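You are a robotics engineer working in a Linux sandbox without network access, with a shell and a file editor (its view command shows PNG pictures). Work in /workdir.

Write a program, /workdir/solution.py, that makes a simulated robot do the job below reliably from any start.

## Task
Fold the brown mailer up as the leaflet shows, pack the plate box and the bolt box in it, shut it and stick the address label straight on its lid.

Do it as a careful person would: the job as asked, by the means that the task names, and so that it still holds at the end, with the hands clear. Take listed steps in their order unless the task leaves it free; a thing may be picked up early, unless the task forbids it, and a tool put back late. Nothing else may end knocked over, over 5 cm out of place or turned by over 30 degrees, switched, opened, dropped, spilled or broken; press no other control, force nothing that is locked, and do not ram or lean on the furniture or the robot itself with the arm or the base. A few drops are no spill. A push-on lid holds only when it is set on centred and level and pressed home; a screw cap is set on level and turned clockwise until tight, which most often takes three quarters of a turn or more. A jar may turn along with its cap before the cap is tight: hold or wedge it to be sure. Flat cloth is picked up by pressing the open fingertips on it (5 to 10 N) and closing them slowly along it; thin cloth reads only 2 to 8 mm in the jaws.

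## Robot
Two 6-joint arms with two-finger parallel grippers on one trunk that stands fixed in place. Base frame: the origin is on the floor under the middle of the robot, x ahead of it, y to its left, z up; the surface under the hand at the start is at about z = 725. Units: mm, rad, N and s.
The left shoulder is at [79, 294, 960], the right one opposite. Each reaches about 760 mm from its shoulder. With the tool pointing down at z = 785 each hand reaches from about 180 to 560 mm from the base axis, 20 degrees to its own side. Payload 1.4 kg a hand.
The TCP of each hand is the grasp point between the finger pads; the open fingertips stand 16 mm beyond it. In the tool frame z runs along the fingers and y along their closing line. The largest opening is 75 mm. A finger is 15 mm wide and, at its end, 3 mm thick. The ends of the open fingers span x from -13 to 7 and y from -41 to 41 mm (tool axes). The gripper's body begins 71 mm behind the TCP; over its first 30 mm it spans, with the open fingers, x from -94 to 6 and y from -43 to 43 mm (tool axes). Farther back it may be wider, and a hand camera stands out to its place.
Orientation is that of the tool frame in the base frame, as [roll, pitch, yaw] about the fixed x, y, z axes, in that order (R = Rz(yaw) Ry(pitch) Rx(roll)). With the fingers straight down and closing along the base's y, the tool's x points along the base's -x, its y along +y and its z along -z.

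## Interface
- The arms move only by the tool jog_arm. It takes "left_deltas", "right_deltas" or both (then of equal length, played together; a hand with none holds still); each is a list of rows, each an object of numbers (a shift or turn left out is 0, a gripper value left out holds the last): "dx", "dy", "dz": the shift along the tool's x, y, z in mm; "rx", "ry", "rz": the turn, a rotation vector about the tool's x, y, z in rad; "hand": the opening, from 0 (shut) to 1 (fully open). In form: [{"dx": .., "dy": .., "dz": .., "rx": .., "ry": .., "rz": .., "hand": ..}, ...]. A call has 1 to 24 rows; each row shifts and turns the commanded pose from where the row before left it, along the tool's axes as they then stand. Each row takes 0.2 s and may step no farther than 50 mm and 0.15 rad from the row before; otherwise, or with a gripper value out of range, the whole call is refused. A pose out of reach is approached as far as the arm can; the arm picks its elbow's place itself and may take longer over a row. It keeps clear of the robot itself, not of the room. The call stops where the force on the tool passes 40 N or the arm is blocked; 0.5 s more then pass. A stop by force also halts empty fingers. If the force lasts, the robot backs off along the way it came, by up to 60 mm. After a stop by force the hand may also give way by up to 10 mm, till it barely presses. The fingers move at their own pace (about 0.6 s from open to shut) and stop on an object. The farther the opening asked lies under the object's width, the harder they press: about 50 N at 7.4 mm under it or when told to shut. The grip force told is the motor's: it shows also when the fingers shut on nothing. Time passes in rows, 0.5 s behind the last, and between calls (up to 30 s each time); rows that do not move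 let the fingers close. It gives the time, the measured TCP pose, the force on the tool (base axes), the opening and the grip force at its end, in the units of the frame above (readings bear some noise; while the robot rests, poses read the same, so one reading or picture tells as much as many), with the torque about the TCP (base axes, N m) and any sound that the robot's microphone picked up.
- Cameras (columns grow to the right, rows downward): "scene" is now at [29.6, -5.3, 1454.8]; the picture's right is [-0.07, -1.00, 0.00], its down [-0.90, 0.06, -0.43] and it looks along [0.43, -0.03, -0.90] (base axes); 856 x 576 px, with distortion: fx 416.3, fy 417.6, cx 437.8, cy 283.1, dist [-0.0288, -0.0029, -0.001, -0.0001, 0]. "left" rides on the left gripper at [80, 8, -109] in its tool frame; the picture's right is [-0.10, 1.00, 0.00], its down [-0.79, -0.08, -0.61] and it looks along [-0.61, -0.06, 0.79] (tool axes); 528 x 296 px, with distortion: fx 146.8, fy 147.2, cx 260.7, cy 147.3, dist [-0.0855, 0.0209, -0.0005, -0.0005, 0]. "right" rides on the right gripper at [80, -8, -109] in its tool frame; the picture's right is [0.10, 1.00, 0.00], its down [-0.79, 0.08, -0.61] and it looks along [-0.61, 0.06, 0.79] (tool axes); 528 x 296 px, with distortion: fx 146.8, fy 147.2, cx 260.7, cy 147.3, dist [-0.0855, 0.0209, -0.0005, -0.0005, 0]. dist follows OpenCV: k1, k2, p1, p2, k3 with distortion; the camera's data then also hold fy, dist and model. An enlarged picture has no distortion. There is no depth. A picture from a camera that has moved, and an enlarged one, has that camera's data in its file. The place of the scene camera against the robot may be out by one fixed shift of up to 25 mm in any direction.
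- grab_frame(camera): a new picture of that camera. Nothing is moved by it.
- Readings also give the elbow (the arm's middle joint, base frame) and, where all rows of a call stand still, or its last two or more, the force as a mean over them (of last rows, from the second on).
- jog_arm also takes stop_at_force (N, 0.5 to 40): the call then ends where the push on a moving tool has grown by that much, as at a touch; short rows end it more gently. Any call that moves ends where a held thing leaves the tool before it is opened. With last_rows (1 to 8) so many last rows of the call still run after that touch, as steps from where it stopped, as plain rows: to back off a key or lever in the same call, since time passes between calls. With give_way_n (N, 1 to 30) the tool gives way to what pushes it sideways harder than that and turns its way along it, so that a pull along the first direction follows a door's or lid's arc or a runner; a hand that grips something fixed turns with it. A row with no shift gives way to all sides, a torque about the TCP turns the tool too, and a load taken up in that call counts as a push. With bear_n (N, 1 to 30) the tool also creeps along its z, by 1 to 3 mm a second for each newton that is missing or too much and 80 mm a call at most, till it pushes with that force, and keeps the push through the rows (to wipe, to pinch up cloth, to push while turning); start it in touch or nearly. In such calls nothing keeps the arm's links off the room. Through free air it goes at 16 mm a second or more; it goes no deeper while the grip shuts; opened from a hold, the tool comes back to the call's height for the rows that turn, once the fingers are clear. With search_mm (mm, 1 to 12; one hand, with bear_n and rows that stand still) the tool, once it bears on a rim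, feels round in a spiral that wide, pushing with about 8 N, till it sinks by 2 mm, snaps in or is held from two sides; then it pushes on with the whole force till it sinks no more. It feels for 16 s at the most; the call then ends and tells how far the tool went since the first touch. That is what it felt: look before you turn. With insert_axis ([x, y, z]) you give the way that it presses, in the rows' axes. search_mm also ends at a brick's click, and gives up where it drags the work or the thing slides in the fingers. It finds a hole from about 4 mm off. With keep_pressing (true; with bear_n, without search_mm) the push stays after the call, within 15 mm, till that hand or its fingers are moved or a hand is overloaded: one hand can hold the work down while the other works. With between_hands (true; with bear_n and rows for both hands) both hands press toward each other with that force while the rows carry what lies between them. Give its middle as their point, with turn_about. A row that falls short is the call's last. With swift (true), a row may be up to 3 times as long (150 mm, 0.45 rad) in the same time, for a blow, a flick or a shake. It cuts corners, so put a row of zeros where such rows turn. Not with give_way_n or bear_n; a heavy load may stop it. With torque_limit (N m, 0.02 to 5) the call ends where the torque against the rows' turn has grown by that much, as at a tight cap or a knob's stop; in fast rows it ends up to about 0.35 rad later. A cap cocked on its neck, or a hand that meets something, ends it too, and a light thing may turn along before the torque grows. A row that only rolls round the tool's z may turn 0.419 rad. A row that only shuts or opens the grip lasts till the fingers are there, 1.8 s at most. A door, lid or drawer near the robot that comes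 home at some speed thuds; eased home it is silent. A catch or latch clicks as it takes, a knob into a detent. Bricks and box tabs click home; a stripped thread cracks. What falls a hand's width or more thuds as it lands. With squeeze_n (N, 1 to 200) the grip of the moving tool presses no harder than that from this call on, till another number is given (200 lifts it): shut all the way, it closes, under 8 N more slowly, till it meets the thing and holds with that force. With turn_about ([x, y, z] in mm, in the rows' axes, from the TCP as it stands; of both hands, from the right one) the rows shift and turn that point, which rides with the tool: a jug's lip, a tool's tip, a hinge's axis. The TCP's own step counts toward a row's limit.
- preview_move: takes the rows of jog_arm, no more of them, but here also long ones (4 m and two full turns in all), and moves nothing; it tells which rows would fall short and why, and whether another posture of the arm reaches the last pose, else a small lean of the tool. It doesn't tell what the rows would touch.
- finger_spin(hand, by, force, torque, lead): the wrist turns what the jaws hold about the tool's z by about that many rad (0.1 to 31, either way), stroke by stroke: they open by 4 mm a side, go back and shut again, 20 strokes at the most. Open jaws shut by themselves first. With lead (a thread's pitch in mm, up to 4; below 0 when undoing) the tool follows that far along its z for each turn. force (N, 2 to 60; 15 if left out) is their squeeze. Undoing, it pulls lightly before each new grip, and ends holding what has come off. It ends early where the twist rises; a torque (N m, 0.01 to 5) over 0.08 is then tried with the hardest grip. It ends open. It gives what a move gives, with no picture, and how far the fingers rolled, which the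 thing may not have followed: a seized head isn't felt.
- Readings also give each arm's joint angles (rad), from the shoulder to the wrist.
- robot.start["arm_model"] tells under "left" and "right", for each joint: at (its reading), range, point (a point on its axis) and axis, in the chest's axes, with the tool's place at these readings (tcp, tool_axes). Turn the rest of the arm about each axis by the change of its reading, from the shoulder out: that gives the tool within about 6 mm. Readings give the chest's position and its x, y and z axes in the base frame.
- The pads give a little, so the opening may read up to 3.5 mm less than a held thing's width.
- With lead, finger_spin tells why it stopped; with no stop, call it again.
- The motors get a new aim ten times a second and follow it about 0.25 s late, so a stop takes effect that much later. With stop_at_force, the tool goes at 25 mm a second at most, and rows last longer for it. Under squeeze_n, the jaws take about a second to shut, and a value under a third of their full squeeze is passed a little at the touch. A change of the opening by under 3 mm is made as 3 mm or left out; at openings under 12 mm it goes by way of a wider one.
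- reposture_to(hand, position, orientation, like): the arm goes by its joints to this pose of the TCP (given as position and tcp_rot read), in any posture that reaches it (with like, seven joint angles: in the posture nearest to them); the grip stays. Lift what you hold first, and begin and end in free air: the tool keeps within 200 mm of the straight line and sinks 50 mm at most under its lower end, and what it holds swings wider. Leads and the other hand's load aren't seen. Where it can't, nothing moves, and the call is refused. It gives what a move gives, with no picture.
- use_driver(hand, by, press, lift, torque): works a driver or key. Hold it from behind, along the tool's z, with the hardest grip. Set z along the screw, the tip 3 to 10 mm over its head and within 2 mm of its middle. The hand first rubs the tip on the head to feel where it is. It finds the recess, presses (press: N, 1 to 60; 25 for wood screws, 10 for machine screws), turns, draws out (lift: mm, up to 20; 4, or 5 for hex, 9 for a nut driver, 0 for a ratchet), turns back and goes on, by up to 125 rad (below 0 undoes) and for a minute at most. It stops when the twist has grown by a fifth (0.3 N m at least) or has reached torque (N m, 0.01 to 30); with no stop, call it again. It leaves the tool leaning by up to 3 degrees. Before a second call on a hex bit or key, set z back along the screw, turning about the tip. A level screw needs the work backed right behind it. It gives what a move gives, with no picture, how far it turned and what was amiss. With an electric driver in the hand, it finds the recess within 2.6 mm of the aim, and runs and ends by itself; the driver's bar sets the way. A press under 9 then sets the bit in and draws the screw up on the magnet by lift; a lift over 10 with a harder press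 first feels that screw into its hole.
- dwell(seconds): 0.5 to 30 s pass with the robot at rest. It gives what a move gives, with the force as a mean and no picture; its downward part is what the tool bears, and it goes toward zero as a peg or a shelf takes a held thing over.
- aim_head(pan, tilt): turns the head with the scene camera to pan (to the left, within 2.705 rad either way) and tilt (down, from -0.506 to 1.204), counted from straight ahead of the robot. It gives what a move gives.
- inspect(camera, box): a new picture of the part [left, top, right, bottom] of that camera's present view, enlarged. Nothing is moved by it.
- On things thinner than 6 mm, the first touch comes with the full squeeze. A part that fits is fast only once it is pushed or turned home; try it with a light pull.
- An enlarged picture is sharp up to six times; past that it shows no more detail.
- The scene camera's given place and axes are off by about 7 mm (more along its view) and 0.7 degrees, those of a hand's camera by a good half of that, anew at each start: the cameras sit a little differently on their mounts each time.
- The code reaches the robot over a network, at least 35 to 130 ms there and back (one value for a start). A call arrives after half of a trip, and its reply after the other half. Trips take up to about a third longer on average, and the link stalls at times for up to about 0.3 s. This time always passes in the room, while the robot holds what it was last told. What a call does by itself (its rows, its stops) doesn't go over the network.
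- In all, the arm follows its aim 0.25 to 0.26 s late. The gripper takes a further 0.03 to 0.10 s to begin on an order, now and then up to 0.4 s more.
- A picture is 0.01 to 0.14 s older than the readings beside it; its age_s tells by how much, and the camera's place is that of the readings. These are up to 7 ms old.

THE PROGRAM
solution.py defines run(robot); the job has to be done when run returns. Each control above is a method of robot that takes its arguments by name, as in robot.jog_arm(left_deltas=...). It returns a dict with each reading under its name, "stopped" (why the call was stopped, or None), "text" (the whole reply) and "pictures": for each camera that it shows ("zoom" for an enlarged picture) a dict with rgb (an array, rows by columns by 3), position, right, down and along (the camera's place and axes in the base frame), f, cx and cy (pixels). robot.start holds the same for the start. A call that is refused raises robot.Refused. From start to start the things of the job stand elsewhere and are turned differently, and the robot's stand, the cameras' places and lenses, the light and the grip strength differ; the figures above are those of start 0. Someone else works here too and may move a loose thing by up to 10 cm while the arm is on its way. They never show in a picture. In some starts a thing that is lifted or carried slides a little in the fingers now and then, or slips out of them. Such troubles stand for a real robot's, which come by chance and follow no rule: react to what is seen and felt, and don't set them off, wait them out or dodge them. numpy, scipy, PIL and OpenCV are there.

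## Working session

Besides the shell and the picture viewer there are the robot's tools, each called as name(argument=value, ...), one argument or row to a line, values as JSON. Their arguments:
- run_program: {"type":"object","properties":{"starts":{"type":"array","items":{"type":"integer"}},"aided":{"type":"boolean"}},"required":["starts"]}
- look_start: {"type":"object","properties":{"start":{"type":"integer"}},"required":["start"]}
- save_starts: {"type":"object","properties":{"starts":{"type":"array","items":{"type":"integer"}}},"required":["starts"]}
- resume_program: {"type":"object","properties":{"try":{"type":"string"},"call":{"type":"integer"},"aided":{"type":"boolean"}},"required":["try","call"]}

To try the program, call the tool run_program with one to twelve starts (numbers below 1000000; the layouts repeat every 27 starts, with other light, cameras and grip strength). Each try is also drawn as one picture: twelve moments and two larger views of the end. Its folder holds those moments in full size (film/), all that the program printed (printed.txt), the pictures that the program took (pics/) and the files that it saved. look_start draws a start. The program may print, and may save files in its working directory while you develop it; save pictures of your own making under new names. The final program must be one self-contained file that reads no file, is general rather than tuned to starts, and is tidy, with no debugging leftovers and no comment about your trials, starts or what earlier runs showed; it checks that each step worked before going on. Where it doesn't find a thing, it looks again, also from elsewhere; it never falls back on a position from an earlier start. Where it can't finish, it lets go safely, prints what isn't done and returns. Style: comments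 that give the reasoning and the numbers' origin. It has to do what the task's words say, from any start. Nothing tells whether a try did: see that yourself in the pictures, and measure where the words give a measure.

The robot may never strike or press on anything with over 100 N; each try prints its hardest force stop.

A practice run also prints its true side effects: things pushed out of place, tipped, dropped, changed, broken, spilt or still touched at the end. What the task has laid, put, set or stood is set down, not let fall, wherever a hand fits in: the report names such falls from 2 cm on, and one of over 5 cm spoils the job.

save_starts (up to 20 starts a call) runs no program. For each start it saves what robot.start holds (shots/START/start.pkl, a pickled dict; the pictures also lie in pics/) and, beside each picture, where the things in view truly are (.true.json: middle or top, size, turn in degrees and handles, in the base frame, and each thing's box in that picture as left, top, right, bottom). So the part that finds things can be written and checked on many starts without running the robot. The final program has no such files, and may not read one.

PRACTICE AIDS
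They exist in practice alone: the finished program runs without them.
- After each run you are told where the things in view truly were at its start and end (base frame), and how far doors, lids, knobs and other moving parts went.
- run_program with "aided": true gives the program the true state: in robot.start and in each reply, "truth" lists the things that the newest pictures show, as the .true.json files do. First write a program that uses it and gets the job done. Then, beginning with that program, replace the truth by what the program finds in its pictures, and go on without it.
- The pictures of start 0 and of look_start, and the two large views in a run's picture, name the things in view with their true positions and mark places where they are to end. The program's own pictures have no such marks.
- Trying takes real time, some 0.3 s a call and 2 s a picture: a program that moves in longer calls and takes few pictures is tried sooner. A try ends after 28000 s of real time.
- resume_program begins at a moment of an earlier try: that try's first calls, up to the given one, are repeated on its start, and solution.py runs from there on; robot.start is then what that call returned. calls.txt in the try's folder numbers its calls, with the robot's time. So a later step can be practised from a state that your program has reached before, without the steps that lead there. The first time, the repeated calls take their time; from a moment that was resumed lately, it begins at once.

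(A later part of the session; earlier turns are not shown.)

```bash
cd /workdir && grep -E "^10(7[3-9]|8[0-9])s " runs/138_start117/verbose.txt | cut -c1-140; grep -B1 -A3 "^== 1106" runs/138_start117/verbose.txt | head -0; grep -E " holder " runs/138_start117/verbose.txt | tail -4;  X='^[0-9]+ (let_go|stand|draw|pry|recover|drag|hold_wall) |look share| slid |approach| holder|true/seen| reset' W=130 ./V 138_start121 '== 688s' 70
```

```text
1074s stand:1640 r e[1 0 -1] F[-1 0 22] w62/0 
1076s fold_front:1953 l e[0 -0 1] F[0 -1 -1] w40/0 r e[1 0 -1] F[-1 0 21] w62/0 
1078s track:1886 l e[2 7 5] F[-2 -4 -2] w40/2 r e[0 -2 -1] F[1 2 22] w62/0 | front=45
1079s track:1886 l e[1 13 8] F[-0 -4 -4] w40/2 r e[2 -4 -2] F[-1 3 23] w62/0 | front=59
1080s track:1886 l e[-1 14 6] F[0 -5 -3] w40/2 r e[1 -3 -1] F[0 3 21] w62/0 | front=64 M[364 -99 727]-117
1081s track:1886 l e[-5 16 3] F[-1 -3 -2] w40/2 r e[1 -3 -1] F[-3 3 21] w62/0 | front=71 M[367 -99 727]-119
1082s track:1886 l e[-10 16 0] F[-2 -5 -1] w40/2 r e[0 -3 -1] F[-2 3 22] w62/0 | front=75 M[373 -100 727]-122
1083s track:1886 l e[-10 14 -1] F[-0 -6 0] w40/2 r e[-0 -2 -2] F[-2 2 21] w62/0 | front=83
1084s track:1886 l e[-8 7 -5] F[-1 -8 2] w40/2 r e[-0 -1 -1] F[-2 2 23] w62/0 | front=90
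1085s track:1886 l e[-6 -1 -3] F[-2 -2 2] w40/2 r e[-1 -1 -1] F[-2 3 22] w62/0 | front=98
 holder right score 22 at [59 25 3] z [-0 -0 -10] x [-0 -10 0]
 holder right score 19 at [59 25 3] z [-0 -0 -10] x [-0 -10 0]
 holder right score 19 at [59 25 3] z [-0 -0 -10] x [-0 -10 0]
 holder right score 19 at [59 25 3] z [-0 -0 -10] x [-0 -10 0]
== 688s back wall stand
 arrange from [387 187] -65 worth [-320 -320 -320] to [325 93] -79 worth 10
 route cost 32 space 5
 slide 7 of 7 left 25 [-75 147] [ 0 0 -10] right 16 [149 -41] [ 0 3 -10]
 arrange from [326 117] -77 worth [-253 -125 -211] to [325 93] -79 worth 10
 route cost 13 space 2
 slide 3 of 3 left 25 [-75 147] [ 0 0 -10] right 21 [149 -41] [ 0 0 -10]
 arrange from [317 109] -78 worth [-172 -36 -116] to [325 93] -79 worth 10
 route cost 13 space 2
 slide 3 of 3 left 25 [-75 147] [ 0 0 -10] right 23 [149 -41] [ 0 0 -10]
 arrange from [315 105] -78 worth [-142 -9 -308] to [325 93] -79 worth 10
 route cost 13 space 2
 slide 3 of 3 left 25 [-75 147] [ 0 0 -10] right 23 [149 -41] [ 0 0 -10]
 arrange from [315 104] -78 worth [-136 -3 -300] to [325 93] -79 worth 10
 route cost 13 space 2
 slide 3 of 3 left 25 [-75 147] [ 0 0 -10] right 23 [149 -41] [ 0 0 -10]
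 arrange from [315 103] -79 worth [-133 -2 -294] to [325 93] -79 worth 10
 route cost 13 space 3
 slide 3 of 3 left 25 [-75 147] [ 0 0 -10] right 23 [149 -41] [ 0 0 -10]
 arrange from [315 103] -79 worth [-131 -1 -289] to [325 93] -79 worth 10
 route cost 13 space 3
 slide 3 of 3 left 25 [-75 147] [ 0 0 -10] right 23 [149 -41] [ 0 0 -10]
 arranged [315 103] -79 worth [-131 -0 -292]
999s stopped in row 1 (right hand): the arm was blocked (hand on something outside)
 STOP l F[0 -0 2] T[0 0 0] q[ 7 21 0 150 2 78 107] m0.19 r F[-0 0 1] T[1 -0 -0] q[37 56 0 89 -6 107 22] m1.08 {}
 BLOCKED the back wall does not stand: stopped in row 1 (right hand): the arm was blocked (hand on something outside)
== 1034s back wall stand RETRY
 arranged [314 103] -79 worth [17 17 17]
 arrange from [314 103] -79 worth [-264] to [350 -40] -98 worth 5
 route cost 200 space 3
 slide 7 of 8 left 25 [-75 147] [ 0 0 -10] right 18 [149 -41] [ 0 0 -10]
 arrange from [330 101] -94 worth [-93] to [350 -40] -98 worth 5
 route cost 212 space 3
 slide 7 of 8 left 25 [-75 147] [ 0 0 -10] right 17 [149 -41] [ 0 0 -10]
 arrange from [331 101] -97 worth [-142] to [350 -40] -98 worth 5
 route cost 219 space 3
 slide 7 of 8 left 15 [-86 -40] [ 0 0 -10] right 20 [75 221] [5 0 -9]
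 arrange from [334 102] -97 worth [-144] to [350 -40] -98 worth 5
 route cost 224 space 3
 slide 7 of 8 left 19 [-86 -40] [ 0 0 -10] right 20 [75 221] [5 0 -9]
 arrange from [334 101] -97 worth [-138] to [350 -40] -98 worth 5
 route cost 224 space 3
 slide 7 of 8 left 19 [-86 -40] [ 0 0 -10] right 20 [75 221] [5 0 -9]
 arrange from [335 100] -97 worth [-131] to [350 -40] -98 worth 5
 route cost 224 space 3
 slide 7 of 8 left 19 [-86 -40] [ 0 0 -10] right 20 [75 221] [5 0 -9]
 arrange from [335 99] -97 worth [-126] to [350 -40] -98 worth 5
 route cost 227 space 3
 slide 7 of 8 left 19 [-86 -40] [ 0 0 -10] right 20 [75 221] [5 0 -9]
 arrange from [334 101] -97 worth [-134] to [350 -40] -98 worth 5
 route cost 222 space 3
 slide 7 of 8 left 19 [-86 -40] [ 0 0 -10] right 20 [75 221] [5 0 -9]
 arrange from [335 101] -97 worth [-137] to [350 -40] -98 worth 5
 route cost 225 space 3
 slide 7 of 8 left 19 [-86 -40] [ 0 0 -10] right 20 [75 221] [5 0 -9]
 arrange from [335 102] -97 worth [-139] to [350 -40] -98 worth 5
 route cost 222 space 3
 slide 7 of 8 left 19 [-86 -40] [ 0 0 -10] right 20 [75 221] [5 0 -9]
 arrange from [334 102] -97 worth [-135] to [350 -40] -98 worth 5
 route cost 221 space 3
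 slide 7 of 8 left 19 [-86 -40] [ 0 0 -10] right 20 [75 221] [5 0 -9]
 arrange from [335 103] -97 worth [-141] to [350 -40] -98 worth 5
 route cost 221 space 3
 slide 7 of 8 left 19 [-86 -40] [ 0 0 -10] right 20 [75 221] [5 0 -9]
 arranged [335 102] -97 worth [-141]
 BLOCKED the back wall does not stand: there is no room
== 1583s back wall stand RETRY
 arrange from [335 102] -97 worth [-217 -186 -226] to [350 80] -66 worth 9
 route cost 56 space 5
 slide 6 of 6 left 25 [-75 147] [ 0 0 -10] right 17 [149 -41] [ 0 0 -10]
```

```bash
cd /workdir; ls; wc -l src/*
```

```text
L
S
V
__pycache__
build.sh
core.py
dev.py
devlayer.py
dry.py
dryall.sh
drysum.py
exp.py
final.out.py
final.py
final_subs.py
last.sh
lay.py
maps.py
old
pics
prysum.py
runs
shots
solution.py
src
start0
sub.py
t1.py
t10.py
t11.py
t12.py
t13.py
t14.py
t15.py
t16.py
t17.py
t18.py
t19.py
t2.py
t20.py
t21.py
t22.py
t23.py
t24.py
t3.py
t4.py
t5.py
t6.py
t7.py
t8.py
t9.py
tmp
vis.py
whole.py
wholex.py
why.py
     8 src/_head.txt
   281 src/a_base.py
   108 src/b_mailer.py
   190 src/c_rig.py
   324 src/d_see.py
   136 src/e_things.py
    52 src/f_label.py
   248 src/g_moves.py
   249 src/m_job.py
   290 src/n_place.py
   294 src/o_fold.py
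   228 src/p_pack.py
    58 src/q_shut.py
   134 src/r_label.py
   179 src/s_steps.py
    14 src/z_run.py
  2793 total
```

```bash
cd /workdir; cat src/g_moves.py
```

```text
# ---------------------------------------------------------------- the folds, as aims in the mailer's frame
#
# A crease keeps about 0.58 of the angle that it is held at for some seconds, so all flaps are overfolded.
# The long creases yield at about 0.33 N m, the wings' at 0.15 and the ears' at 0.05; the forces follow
# from that. Each class has `work`, the aims by hand that decide where the mailer may lie for it.

AWAY = vec(0, 1, 0)
# The opening of a hand that holds the card down: fingertips so far apart keep it from turning.
STANCE = 62


def mirrored(hand, x, y, z, azimuth, tilt, camera, opening=0, force=0):
    """An aim that is given for the left hand, or its mirror image for the right one."""
    if hand == "right":
        x, azimuth, camera = -x, 180 - azimuth, 180 - camera
    return Aim((x, y, z), pointing(azimuth, tilt, camera), opening, -force * UP)


class Pry:
    """Raises a flat flap: one fingertip stands just inside its crease, the other squeezes its cut edge, and
    the hand rolls about the first. The slight roll at the start sets the outer fingertip on the table."""

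    def __init__(self, hand, hinge, length, side, lean, stiff=False):
        self.hand, self.hinge, self.length, self.wide = hand, hinge, length, min(length + 18, OPEN)
        # The arm's pull on the edge (N), and by how much the jaws are told to stay wider than the flap.
        self.pull, self.spare = (9, -2.6) if stiff else (5, 0.5)
        self.R = hinge.astride(90 - 2.3, side, lean)
        self.stand = Aim(hinge.at(0, -max(9, 66 - length), -CARD / 2), self.R, self.wide, at=self.inner(self.wide))
        self.work = {hand: [Aim(self.stand.point, hinge.astride(88 + roll, side, lean), self.wide, -20 * UP, self.stand.at)
                            for roll in (0, 15, 30, 44, 50)]}

    def inner(self, opening):
        return fingertip(self.R, -self.hinge.flat, opening)


class FrontFold:
    """One finger goes under the pried front wall and pushes it over; the other stays ahead of the wall."""

    def __init__(self, hand, first=0, over=142):
        self.hand, side, hinge = hand, vec(-SIDE[hand], 0, 0), crease("front", {}, x=SIDE[hand] * 70)

        def finger(point, attack, force=None):
            R = hinge.astride(attack, side, 38)
            return Aim(point, R, 40, force, fingertip(R, hinge.flat, 40))
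        # At about 140 degrees the ears meet the side flaps.
        self.arc = [finger(hinge.at(a, np.interp(a, (20, 60), (52, 45)), np.interp(a, (20, 60), (12, 2.5))), np.interp(a, (50, 130), (60, 90)),
                           np.interp(a, (25, 50), (2, 6)) * hinge.normal(a)) for a in np.linspace(max(first, 32), over, 16)]
        self.entry = [finger(hinge.at(0, r, -z), 60) for r, z in ((76, 50), (76, 36), (72, 8), (52, 8))]
        if first > 32:
            self.entry = [self.arc[0].moved(out * hinge.along(first) - 10 * hinge.normal(first)) for out in (55, 0)]
        self.out = [finger(hinge.at(a, r, 6), 75) for a, r in ((120, 45), (100, 45), (78, 45), (80, 100))]
        self.work = {hand: self.entry + self.arc[1::2], OTHER[hand]: [mirrored(OTHER[hand], -35, 25, CARD, 120, 12, -90, STANCE, 22)]}
        self.shapes = [{"front": a} for a in (90, 120, over)]


class BackFold:
    """A pried wing, lightly pinched, is the handle by which lid and back wall are swung over."""

    def __init__(self, hand, angles, over=142):
        self.hand, self.over, self.flat = hand, over, angles["back"] < 15
        self.pries = [Pry(hand, crease(f"{hand} wing", {}, y=y), 54.5, AWAY, lean) for y, lean in ((202, 42), (188, 46), (202, 30))]
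        self.entry = [self.grip(0, 0, 50, 76, 30), self.grip(0, 0, 50, 68, 4), self.grip(0, 0, 50, 24, 4)]
        self.pinch = [self.grip(0, 0, opening, 24, 5 + (opening == 0)) for opening in (40, 30, 20, 10, 7, 0)]
        start = 3 if self.flat else min(angles["back"], 62)
        self.first, self.second = self.arc(start, start + 17, 84), self.arc(46, 84, over)
        if not self.flat:
            # After a fold that fell short the wing stands free in the air.
            spot = crease(f"{hand} wing", angles, y=192).at(angles[f"{hand} wing"], 24)
            self.pinch = [Aim(spot, self.first[0].R, opening) for opening in (50, 20, 0)]
            self.entry = [self.pinch[0].moved(-back * self.first[0].R[:, 2]) for back in (65, 0)]
        # The other hand must be able to stand on the base, and then on its side flap.
        self.work = {hand: self.entry + self.first[::3] + self.second[::-3],
                     OTHER[hand]: [mirrored(OTHER[hand], *stand, STANCE, 26) for stand in ((0, -25, CARD, 90, 12, -90), (-148, -19, CARD, 0, 24, 0))]}

    def grip(self, angle, force=0.0, opening=0, radius=22, under=None):
        # The wing bends and turns in the pinch on the way, which keeps the wrist within its range.
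        lean, bend = np.interp(angle, (0, 20, 85, 125), (26, 20, -25, -42)), np.interp(angle, (0, 70, 142), (27, 24, -12))
        wall, wing = crease("back", {}), crease(f"{self.hand} wing", {"back": angle}, y=192)
        R = wing.astride(bend, wall.along(angle), lean)
        point = wing.at(bend, radius, 2) if under is None else wing.at(0, radius, -under)
        return Aim(point, R, opening, force * wall.normal(angle), fingertip(R, -wing.normal(bend), opening))

    def arc(self, start, loaded, end):
        return [self.grip(a, np.interp(a, (start, loaded), (0.3, 2.6))) for a in np.linspace(start, end, int((end - start) / 8) + 1)]


class SideRoll:
    """One finger lifts the pried side and bends its inner wall over; then the other finger backs the outer
    wall, and the hand shuts on both. Last, the palm presses the tabs into their slots."""

    def __init__(self, hand, first=0, bent=17):
        """`first` and `bent` are the angles that outer and inner wall have kept from an earlier go."""
        self.hand, self.root = hand, crease(f"{hand} outer", {}, y=29)
        low = np.interp(bent, (12, 17), (1, 5))
        self.entry = [self.finger(self.root.at(0, r, -z), 48, 0) for r, z in ((150, 40), (141, low), (120, low))]
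        # The inner crease gives by some 25 degrees under the push. The finger moves down the inner wall as
        # soon as it can, lest that wall slip away under it.
        bent = max(bent, 15)
        self.lift = [self.pushing(up, bent + np.interp(up, (0, 25), (9, 25)), 50, np.interp(up, (15, 45), (1.8, 2.2)),
                                  OPEN if first > 15 else np.interp(up, (35, 75), (0, OPEN)), np.interp(up, (15, 45), (50, 32)), np.interp(up, (0, 35), (12, 1)))
                     for up in np.linspace(max(first, 4), 84, 12)]
        self.bend = [self.pushing(87, over, attack, 150 / radius, OPEN, radius, lean=lean)
                     for over, attack, radius, lean in ((46, 52, 37, 33), (58, 57, 43, 38), (70, 62, 48, 43), (82, 66, 50, 48)) if over > min(bent + 20, 80)]
        self.close = [self.closing(over) for over in (88, 100, 110, 120, 130, 142, 155, 168) if over > min(bent, 115)]
        if bent > 60 and first > 15:
            # A push on so bent an inner wall would bend it on, not raise the outer one.
            self.bend = self.bend * int(bent < 80)
            R = self.root.astride(62, AWAY, 48)
            self.lift = [Aim(self.root.at(up, 48, 2), R, OPEN, 3.5 * self.root.normal(up), fingertip(R, self.root.flat)) for up in np.linspace(min(first, 80), 88, 8)]
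        if first > 15:
            self.entry = [self.lift[0].moved(15 * self.root.flat - back * self.lift[0].R[:, 2]) for back in (50, 0)]
        shut = Aim(self.root.at(90, 17, -3.2), self.close[-1].R, 0, at=self.close[-1].at * (1, 0, 1))
        self.palm = shut.tcp + shut.R @ PALM
        rolled = [Aim(self.palm, self.attitude(roll), 20, -24 * UP, PALM) for roll in (0, 22)]
        self.work = {hand: self.entry + (self.lift + self.bend + self.close)[::2] + rolled}
        self.stand = {OTHER[hand]: [mirrored(OTHER[hand], -59, -25, CARD, 90, 12, -90, STANCE, 22)]}
        # The back ear lies under the lid's wing, which leaves the hand about one way to fold it.
        self.ear = {hand: [mirrored(hand, -149, 68, 25, 0, 52, -84), mirrored(hand, -64, 48, 25, 49, 52, -35)]}

    def attitude(self, roll):
        return self.root.astride(90 + roll, AWAY, 48)

    def shape(self, up, over):
        """The side's creases with its outer wall at `up` and its inner wall bent by `over` against that."""
        top = np.interp(over, (0, 40, 125, 180), (0, 10, 10, 60))
        return {f"{self.hand} outer": up, f"{self.hand} top": top, f"{self.hand} inner": over - top}

    def finger(self, point, attack, opening, force=None, lean=30):
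        R = self.root.astride(attack, AWAY, lean)
        return Aim(point, R, opening, force, fingertip(R, self.root.normal(attack), opening))

    def on_wall(self, up, over, radius, behind=1.0):
        return outside(self.shape(up, over), f"{self.hand} inner", SIDE[self.hand] * (177.4 + radius), 29, behind)

    def pushing(self, up, over, attack, force, opening, radius=50, behind=1.0, lean=30):
        point, normal = self.on_wall(up, over, radius, behind)
        return self.finger(point, attack, opening, force * normal, lean)

    def closing(self, over):
        """The outer fingertip on the outer wall, with the inner one where it bends the inner wall to `over`."""
        attack, point = np.interp(over, (90, 135, 160), (66, 84, 90)), self.on_wall(88, over, np.interp(over, (85, 140), (51, 43)))[0]
        opening = ((self.root.at(88, 42, CARD / 2) - point) @ self.root.flat) / sin(attack) - 1
        inner = self.finger(point, attack, opening, lean=48)
        at = fingertip(inner.R, self.root.flat, opening)
        return Aim(inner.tcp + inner.R @ at, inner.R, opening, np.interp(over, (110, 170), (-4, 0)) * UP, at)


def front_grip(hand):
    """A pinch on the front wall. It leans far outwards, clear of lid and wings."""
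    hinge = crease("front", {}, x=45 * SIDE[hand])
    return Aim(hinge.at(90, 36), hinge.astride(90, vec(-SIDE[hand], 0, 0), 42), 24)


def side_grip(hand):
    """A pinch on a locked side wall, whose middle lies 3 mm inside its crease."""
    hinge = crease(f"{hand} outer", {}, y=29)
    return Aim(hinge.at(90, 28, -3.2), hinge.astride(90, AWAY, 48), 32)


class WingFold:
    """The wing is pinched and turned about its crease; a push would fold the lid as well."""

    def __init__(self, hand, angles, over=146):
        self.hand, self.over, self.first = hand, over, angles[f"{hand} wing"]
        self.hinge = crease(f"{hand} wing", angles, y=209)
        # Its own weight does not keep the box from turning along. So the other hand lays the slanted edges
        # of its fingers across the side wall, where it is out of the way.
        self.rest = Aim((-105 * SIDE[hand], -24, 66), mirrored(OTHER[hand], 0, 0, 0, 0, 51, 0).R, 24, at=vec(-19, 0, 1))
        self.work = {hand: [self.grip(self.first, 40, 55), self.grip(88, 36, 55)] + [self.grip(a) for a in np.linspace(self.first, over, 6)],
                     OTHER[hand]: [self.rest.moved(0, force=-9 * UP)]}

    def grip(self, angle, opening=0, back=0):
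        R = self.hinge.astride(angle, -UP, 49) @ yawed(180)
        return Aim(self.hinge.at(angle, 35) - back * R[:, 2], R, opening)


class TuckFold:
    """The tuck's crease is as stiff as the lid's, so a push would fold the lid instead. The left hand
    pinches the tuck and turns it, while it leans on the lid the other way; then it sets the lid upright."""

    def __init__(self, angles, over=122, back=-45):
        self.angles, lid, first = angles, angles["lid"], angles["tuck"]
        self.entry = [self.grip(lid, first, 0, 50, 78), self.grip(lid, first, 0, 50)]
        self.arc = [self.grip(np.interp(a, (first, over), (lid, back)), a, np.interp(a, (first, first + 40), (0, 5))) for a in np.linspace(first, over, 14)]
        self.forward = [self.grip(a, over + back - a, force) for a, force in zip(np.linspace(back, 6, 6), (4, 2, 0, -1, -2, -2))]
        self.out = [self.grip(-2, 70)] + [self.grip(-2, 70, 0, 50)] * 3 + [self.grip(-2, 70, 0, 50, 78)]
        self.work = {"left": self.entry + self.arc[1::3] + self.forward[1::2] + self.out[-1:]}

    def grip(self, lid, tuck, force=0.0, opening=0, radius=24):
        hinge = crease("tuck", {**self.angles, "lid": lid}, x=-10)
        aim = Aim(hinge.at(tuck, radius), hinge.astride(tuck, vec(1, 0, 0), 40), opening)
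        # Equal and opposite moments at both creases are one force through the lid's middle.
        middle = hinge.at(0, -59)
        return Aim(middle, aim.R, opening, -force * hinge.raised, (middle - aim.tcp) @ aim.R)


class LidFold:
    """One fingertip of the left hand bends the tuck under and the other comes behind the lid. So held, the lid
    is carried down till the tuck is behind the front wall. Then the hand rolls onto the finger on the lid,
    which lets the tuck out, and presses. Only the tuck's spring against the front wall keeps the lid shut,
    so the tuck is bent little farther than the 102 degrees that it takes to pass that wall."""

    BENT, ROLL, RADIUS, SIDEWAYS = 118, 30, 36, vec(1, 0, 0)

    def __init__(self, angles):
        self.angles, lid, first = angles, angles["lid"], min(angles["tuck"], 100)
        self.entry = self.bending(lid, first, 20, 0, 30)
        self.bend = [self.bending(np.interp(a, (first, self.BENT), (lid, 8)), a, np.interp(a, (100, self.BENT), (20, 0)), np.interp(a, (first, first + 25), (1, 5)))
                     for a in np.linspace(first, self.BENT, 9)]
        self.carry = [self.carrying(a) for a in np.linspace(10, 72, 15)]
        self.roll = [self.pressing(72, aslant, opening) for aslant, opening in ((33, 42), (39, 46), (48, 52), (60, 58), (72, 62))]
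        self.press = [self.pressing(a, a, 62) for a in (76, 81, 86, 90)]
        self.work = {"left": [self.entry] + self.bend[::4] + self.carry[::4] + self.roll[::2] + self.press[-1:]}

    def fold(self, lid):
        return crease("tuck", {**self.angles, "lid": lid}, x=5)

    def bending(self, lid, tuck, gap, force, behind=CARD / 2):
        hinge, aslant = self.fold(lid), np.interp(tuck, (70, self.BENT - 10), (5, self.ROLL))
        point, R = hinge.at(tuck, self.RADIUS, behind), hinge.astride(-aslant, self.SIDEWAYS, 45)
        opening = min(((point - hinge.point) @ hinge.raised + CARD / 2 + gap) / cos(aslant) - 2, OPEN)
        return Aim(point, R, opening, force * unit(hinge.at(0, -118) - point), fingertip(R, hinge.raised, opening))

    def carrying(self, lid):
        # Bearing down shuts the lid, which takes 3.6 N there, and keeps the box from sliding.
        down = np.interp(lid, (20, 60), (6.5, 4.2))
        return self.bending(lid, self.BENT, 0, 0).moved(0, force=-down * UP - max(3.6 - down * sin(lid), 0) / cos(lid) * AWAY)

    def pressing(self, lid, aslant, opening, force=5.5):
        hinge = self.fold(lid)
        R = hinge.astride(-aslant, self.SIDEWAYS, 45)
        return Aim(hinge.at(0, -self.RADIUS, CARD / 2), R, opening, -force * UP, fingertip(R, -hinge.normal(-aslant), opening))


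def box_grip(name, lean, end, along):
    """A grip across the box, in its own axes, with the fingertips 5 mm above its underside."""
    R = yawed(end) @ axes(vec(sin(lean), 0, -cos(lean)), vec(1, 0, 0))
    return Aim((along, 0, 5 - SIZES[name][2] / 2), R, SIZES[name][1] + 22, at=fingertip(R, UP) * (1, 0, 1))


def lowering(name):
    """The box's places on its way into the mailer. The fingers are too thick to stand between a box and a
    wall, so the first box goes to the back wall tilted."""
    x, tilt, ys = {"plate box": (-12, 22, (0, 8, 16, 31, 31)), "bolt box": (15, 0, (-14, -22, -23, -18, -18))}[name]
    floor = CARD + SIZES[name][1] / 2 * sin(tilt) + SIZES[name][2] / 2 * cos(tilt)
    return [Block((x, y, floor + up), turn(vec(np.radians(tilt), 0, 0)), SIZES[name]) for y, up in zip(ys, (80, 40, 20, 3, -1.5))]
```

```bash
cd /workdir; cat src/o_fold.py
```

```text
    def track(self, hand, aims, stride=2, slack=np.inf, **options):
        """Plays pushes a few at a time, each time making up for how far the soft arm has fallen short.
        That is done along the push only: friction ties the finger to the card in the other ways."""
        bias = 0.0
        for k in range(0, len(aims), stride):
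            part = aims[k:k + stride]
            self.play(hand, [a.moved(bias * unit(a.force), force=a.force) for a in part], **options)
            miss = part[-1].point - self.mailer.local(self.rig.tip(hand, part[-1].at))
            way = unit(part[-1].force)
            bias = np.clip(bias + 0.7 * miss @ way * (not self.dry), -20, 20)
            self.trace(f"miss {miss} bias {bias:.0f}", hand)
            if np.linalg.norm(miss - min(miss @ way, 0) * way) > slack:
                raise Blocked("the finger is held back")

    def pry(self, move, roll, shift):
        """Rolls the hand by `roll` degrees, standing `shift` mm farther out. Tells whether the flap then
        presses on the finger."""
        rig, hand, stand, inner, wide = self.rig, move.hand, move.stand.moved(shift * move.hinge.flat), move.inner, move.wide
        axis, push = self.mailer.R @ np.cross(move.hinge.flat, move.hinge.raised), -20 * UP
        # The squeeze draws the inner fingertip towards the crease, so the arm pulls against that.
        pull = push - move.pull * self.mailer.R @ move.hinge.flat
        rolled = lambda angle, opening, force: Aim(pivot.point, turn(axis * np.radians(angle)) @ pivot.R, opening, force, inner(max(opening, move.length + 2)))
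        self.play(hand, [stand.moved(8 * UP)], step=8)
        miss = (stand.point - self.mailer.local(rig.tip(hand, stand.at))) * (1 - UP)
        both = Aim(stand.tcp + move.R @ inner(0) + miss, move.R, wide, at=inner(0))
        self.play(hand, [both.moved(3 * UP), both, both.moved(0, force=-10 * UP)], step=8)
        for _ in range(2):
            rig.go({hand: rig.here(hand, inner(0.8 * wide)).moved(0, force=push)}, step=8)
        # The inner fingertip slides at about 14 N. The jaws are told an opening at which they press so
        # hard with that tip still inside the crease; left to shut, they would draw it onto the flap.
        rig.go({hand: [rig.aims[hand].moved(0, move.length + move.spare + more, pull) for more in (3.5, 3.5, 0, 0)]}, squeeze_n=200)
        pivot = rig.here(hand, inner(move.length + 2))
        rig.go({hand: [rolled(a, move.length + (move.spare if a < 20 else -2.6), pull) for a in np.linspace(0, roll, 8)]}, swing=0.05)
        risen = rig.squeeze(hand) > 1.5
        rig.go({hand: [rolled(roll, wide, push)] * 2 + [rolled(a, wide, push / 2) for a in np.linspace(roll, 1, 4)]}, swing=0.1)
        self.let_go(hand, 14)
        return risen or self.dry

    def start_flap(self, name, moves, nips):
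        """Pries the named flap in one of the given ways, while the other hand holds the base. The first
        hold on the edge is only as deep as the card is thick, so a stiff flap is raised a little first, in
        up to `nips` goes; then the finger can take it from lower down. Tells whether it stays up."""
        move = moves[self.arrange(*[move.work for move in moves])]
        self.hold(OTHER[move.hand], BASE, lambda x, y: abs(x + 40 * SIDE[move.hand]) + abs(y), move.work[move.hand],
                  [{name: angle} for angle in (12, 30, 55)], force=18)
        self.travel(move.hand, move.stand.moved(25 * UP).placed(self.mailer))
        shifts = itertools.islice(itertools.cycle((-1, -4, 2, -2, 0)), self.tried.count(name), None)
        self.tried += [name, (name, move.hand)]
        any(self.pry(move, 26, next(shifts)) for _ in range(nips))
        self.pry(move, 44, -1 if nips else next(shifts))
        self.let_go(move.hand)
        self.let_go(OTHER[move.hand])
        self.angles[name] = 18
        self.park()
        self.review(sweep(name, 0, 40))
        return self.raised(name)

    def raised(self, name):
        """A well pried flap springs back to 16 degrees or more; the look can take a flat one for up to 11."""
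        return name in self.tried and self.bent(name) > max(16.5 - self.tried.count(name), 12)

    def fold_front(self):
        if self.bent("front") < 25:
            pries = [Pry(hand, crease("front", {}, x=SIDE[hand] * 45), 62, vec(-SIDE[hand], 0, 0), 35, True) for hand in HANDS]
            # A pry that has failed twice is left to the other hand, if that has room for it.
            fresh = [pry for pry in pries if self.tried.count(("front", pry.hand)) < 2]
            if not self.start_flap("front", fresh if len(fresh) == 1 and self.best_place(fresh[0].work)[1] > 5 else pries, 6):
                return
        moves = [FrontFold(hand, self.bent("front")) for hand in HANDS]
        move = moves[self.arrange(*[move.work for move in moves])]
        hand = move.hand
        self.travel(hand, move.entry[0].placed(self.mailer))
        self.hold(OTHER[hand], BASE, lambda x, y: abs(x + SIDE[hand] * 30) + 2 * y, move.work[hand], move.shapes, force=22)
        self.play(hand, move.entry, step=10)
        self.track(hand, move.arc, step=10)
        self.rig.wait(8)
        self.trace("over", hand)
        self.play(hand, move.out, step=15)
        self.angles["front"] = 81
        self.let_go(OTHER[hand])

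    def fold_back(self):
        ready = lambda move: not move.flat or self.bent(f"{move.hand} wing") > 25

        def score(move):
            pry = np.inf if ready(move) else max(self.best_place(pry.work)[0] for pry in move.pries)
            return min(pry, self.best_place(move.work)[0]) - 6 * self.tried.count(move.hand)
        move = max((BackFold(hand, self.angles) for hand in HANDS), key=score)
        hand, grip = move.hand, move.grip
        self.tried.append(hand)
        if not ready(move) and not self.start_flap(f"{hand} wing", move.pries, 1):
            return
        self.arrange(move.work)
        self.travel(hand, move.entry[0].placed(self.mailer))
        self.hold(OTHER[hand], BASE, lambda x, y: abs(x) - 2 * y, move.first[::2], [{"back": a} for a in (70, 86)])
        self.play(hand, move.entry, step=10)
        self.play(hand, move.pinch[:-1], step=10)
        self.play(hand, move.pinch[-1:] * 3, squeeze_n=12)
        self.trace("pinched", hand)
        self.track(hand, move.first, step=12)
        self.trace("up", hand)
        # The lid would come down on a hand that stands on the base, so that hand moves to the side flap.
        self.play(hand, [grip(a) for a in (74, 64, 54, 44)], step=20)
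        self.let_go(OTHER[hand], 70)
        self.angles["back"], self.holding = 44, hand
        self.hold(OTHER[hand], FLAPS[OTHER[hand]], lambda x, y: abs(x), move.second[::2], [{"back": a} for a in (90, 110, 125, move.over)])
        self.track(hand, move.second, step=12)
        self.rig.wait(8)
        self.trace("over", hand)
        self.play(hand, [grip(a) for a in np.linspace(move.over, 82, 7)], step=20)
        self.play(hand, [grip(82).moved(0, 30)] * 2, squeeze_n=200)
        self.play(hand, [grip(82).moved(-60 * grip(82).R[:, 2], 30)], step=15)
        self.angles.update({"back": 81, f"{hand} wing": 5})
        self.let_go(OTHER[hand])

    def pusher(self, hand, stations):
        """Aims for a shut fingertip at each station (point, push, the card's shape there; mailer frame).
        Of all chains of attitudes, it takes the one that keeps best clear of card, things and joint limits."""
        rig, R = self.rig, self.mailer.R @ ATTITUDES
        other, costs = rig.balls(OTHER[hand]), []
        for k, (point, push, shape) in enumerate(stations):
            tree = cKDTree(np.vstack([self.mailer(card_points(shape)), *self.things.values()]))
            # Neither edge of the triangular finger may pass through the card.
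            edges = np.vstack([R @ edge for edge in (vec(0, 0, -1), unit(vec(-1, 0, -1)))])
            crossed = Card(self.mailer, shape).cast(self.mailer(point), edges).min(1).reshape(2, -1).min(0) < 100
            cost = 2e4 * crossed
            # The first station must also be open to a hand that comes in along its fingers.
            for back in (0,) if k else (0, 25, 55):
                tcp = self.mailer(point) - np.einsum("nij,nj->ni", R, leading(ATTITUDES, push)) - back * R[..., 2]
                margin = rig.margin(hand, tcp, R)
                cost += (40 * np.maximum(0.35 - margin, 0)) ** 2 + 2e5 * np.maximum(0.08 - margin, 0)
                good = cost < cost.min() + 2e4
                centres, radii = balls = arm_balls(rig.arms[hand], tcp[good], R[good], 0)
                free = np.minimum(tree.query(centres, distance_upper_bound=70)[0], centres[..., 2] - self.table) - radii
                # The farther a part is from the fingertip, the less sure its place.
                need = np.minimum(0.35 * (np.linalg.norm(centres - self.mailer(point), axis=-1) - 10), 25)
                cost[good] += (np.maximum(need - free, 0) ** 2 * 8 / (np.maximum(need, 0) + 3)).max(1) + np.maximum(45 - gap(balls, other), 0) ** 2
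            costs.append(cost)
        chain = cheapest_chain(costs, SWING_COST)[0]
        self.note(f"pusher cost {cheapest_chain(costs, SWING_COST)[1]:.0f}", *[f"{np.degrees(np.arctan2(*R[1::-1, 2])):.0f}/{np.degrees(np.arccos(-R[2, 2])):.0f}/{np.degrees(np.arctan2(*R[1::-1, 0])):.0f}" for R in ATTITUDES[chain]])
        return [Aim(point, R, 0, push, leading(R, push)) for (point, push, _), R in zip(stations, ATTITUDES[chain])]

    def push_flap(self, hand, name, over, rest, spot, force, seconds=5):
        """Pushes the standing flap `name` to the angle `over` by a finger on `spot` (panel, x, y), keeps it
        there till the crease has set, and backs out. It should spring back to `rest`."""
        if self.locked:
            self.hold_wall(OTHER[hand])
        elif not self.holding:
            self.hold(OTHER[hand], FLAPS[OTHER[hand]], lambda x, y: abs(x), force=18)
        start = self.angles.get(name, 0)
        way = np.sign(over - start)

        def station(angle, behind, force):
            shape = {**self.angles, name: angle}
            point, normal = outside(shape, *spot, behind if way > 0 else -behind - CARD)
            return point, way * force * normal, shape
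        angles = np.linspace(start + 5 * way, over, int(abs(over - start) / 14) + 2)
        first, *arc = self.pusher(hand, [station(start, 18, 1e-3)] + [station(a, 0, force) for a in angles])
        clear = first.moved(-55 * first.R[:, 2])
        self.approach(hand, clear)
        self.play(hand, [first], step=15)
        self.track(hand, arc, 3, step=12)
        self.rig.wait(seconds)
        self.play(hand, [a.moved(0) for a in arc[::-1]] + [first, clear], step=25)
        self.angles[name] = rest
        self.trace("done", hand)

    def fold_ear(self, hand, wall):
        name = f"{hand} {wall} ear"
        self.push_flap(hand, name, 158, 90, (name, SIDE[hand] * 149, 86 if wall == "back" else -86), 1.0)

    def right_wall(self, hand, wall):
        spot = (f"{hand} wing", SIDE[hand] * 128, 195) if wall == "back" else ("front", SIDE[hand] * 70, -108)
        self.push_flap(hand, wall, 96, 79, spot, 1.0 if wall == "back" else 3.0, 1)

    def flatten_wing(self, hand):
        name = f"{hand} wing"
        self.push_flap(hand, name, -15, 0, (name, SIDE[hand] * 135, 195), 1.2, 4)

    def roll_side(self, hand):
        move = SideRoll(hand, self.bent(f"{hand} outer"), self.bent(f"{hand} top", f"{hand} inner"))
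        rig, root = self.rig, move.root
        self.arrange(together(move.work, self.handle() or move.stand))
        self.travel(hand, move.entry[0].placed(self.mailer))
        if self.locked:
            self.hold_wall(OTHER[hand])
        else:
            self.hold(OTHER[hand], BASE, lambda x, y: abs(x + 50 * SIDE[hand]) + abs(y), move.work[hand], [move.shape(90, 90)], force=18)
        self.look()
        self.play(hand, move.entry, step=10)
        # On its right way the finger keeps within 10 mm of its aims.
        self.track(hand, move.lift, 4, slack=18, step=12)
        self.trace("lifted", hand)
        self.track(hand, move.bend, slack=18, step=10)
        # The inner wall passes the ears only while the outer one stands within 84 to 91 degrees.
        for shift in np.outer((0, 3, -3, 6, -6), root.flat):
            bias = np.zeros(3)
            for aim in move.close[:-3]:
                for _ in range(3):
                    self.play(hand, [aim.moved(bias + shift, force=aim.force)], step=6)
                    miss = aim.point + shift - self.mailer.local(rig.tip(hand, fingertip(aim.R, root.flat, rig.opening(hand))))
                    bias = np.clip(bias + 0.8 * miss * (1, 0, 0.6) * (not self.dry), (-15, 0, -5), (15, 0, 8))
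                    if abs(miss[0]) < 1.6 and miss[2] > -4:
                        break
                if miss[2] < -8:
                    self.trace(f"jam {miss}", hand)
                    break
            else:
                break
        self.play(hand, [a.moved(bias * (1, 0, 0) + shift, force=a.force) for a in move.close[-3:]], step=6)
        return move

    def latch_side(self, move, latched):
        """Rolling the hand about its palm works as a cam, and draws the inner wall down into its slots."""
        rig, hand = self.rig, move.hand
        x, y = self.mailer.local(rig.tip(hand, PALM))[0], move.palm[1]
        excess = 0.0

        def press(roll, force, squeeze, opening=0):
            """The hand sinks as the wall gives, so the force is fed forward from where it has got to; gives
            how far it sank. The robot stops with over 22 N on the palm, or near the other arm; neither does harm."""
            nonlocal excess
            palm = np.clip(self.mailer.local(rig.tip(hand, PALM)), (x, y - 9, 0), (x, y + 5, np.inf))
            aim = Aim(palm, move.attitude(roll), opening, -max(force - excess, 4) * UP, PALM).placed(self.mailer)
            if rig.margin(hand, *rig.arms[hand].command(aim)) > 0.02 or roll < 10:
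                try:
                    rig.go({hand: [aim] * 2}, step=8, swing=0.04, squeeze_n=float(squeeze))
                    excess = np.clip(excess + 0.6 * (rig.force(hand)[2] - force - 2) * (force > 15), 0, 8)
                except Blocked as reason:
                    if "force" in str(reason):
                        raise
                    excess = min(excess + 3, 8)
            return palm[2] - self.mailer.local(rig.tip(hand, PALM))[2]
        press(0, 8, 35, 13)
        for force, squeeze in ((20, 26), (20, 32), (22, 28), (22, 34), (24, 30), (24, 38)):
            for part in (0.5, 0.8, 1, 1, 1, 1):
                if latched() or press(7, part * (force - 2), 9) < 2.5 and part == 1:
                    break
            # Outer wall, ears and inner wall read 9 mm or more.
            if rig.opening(hand) < 7.5 and not latched() and not self.dry:
                raise Blocked("the side wall is not between the fingers")
            # A hard squeeze by an upright hand would only lever the wall's top up against the palm.
            for roll in (5, 10, 15, 20, 24, 28, 32):
                if not latched():
                    press(roll, force, np.interp(roll, (5, 20), (15, squeeze)))
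        self.trace(f"latch {roll} {force} clicks {rig.clicks}", hand)
        rig.clicks += self.dry
        if not latched():
            raise Blocked("the tabs do not click")
        # The tabs click as they enter, and a straight press drives them home. The load comes off
        # before the jaws open, or the hand would drop onto the wall.
        roll = 0.7 * np.degrees(np.linalg.norm(rotvec(rig.pose(hand)[1].T @ self.mailer.R @ move.attitude(0))))
        press(roll, 4, 20)
        rig.open(hand, max(rig.opening(hand) + 4, 22))
        excess = 0.0
        for force in (6, 16, 22):
            press(3, force, 200, 22)
        # The hand stays on the finished wall, to hold the box and to move it.
        self.release()
        for roll in (3, 8, 8):
            press(roll, 14, 200, 4)
        self.holding = hand

    def close_side(self, hand):
        """The tabs' click is the proof of a locked wall; its folds hide each other from the camera."""
        clicks = self.rig.clicks

        def latched():
            if self.rig.clicks > clicks:
                self.locked.add(hand)
                self.angles.update(locked_shape([hand]))
            return hand in self.locked
        try:
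            self.latch_side(self.roll_side(hand), latched)
        finally:
            latched()

    def release(self):
        """Takes the hand that holds the mailer off it."""
        rig, hand = self.rig, self.holding
        if not hand:
            return
        aim = rig.aims[hand]
        if np.array_equal(aim.at, PALM):
            # The fingers reach deep down both faces of the wall, so they leave it in their own plane.
            rig.go({hand: aim.moved(0, force=-4 * UP)}, step=12)
            here = rig.here(hand, PALM).moved(0, 44)
            up = unit(UP - here.R[:, 1] * here.R[2, 1])
            rig.go({hand: [here.moved(0, force=-4 * UP)] * 3 + [here, here.moved(25 * up)]}, step=8)
        elif rig.opening(hand) < 20:
            rig.go({hand: [aim.moved(0)] + [aim.moved(0, 26)] * 2}, step=8)
        self.let_go(hand, 70)
        self.travel(hand, self.home(hand))
```

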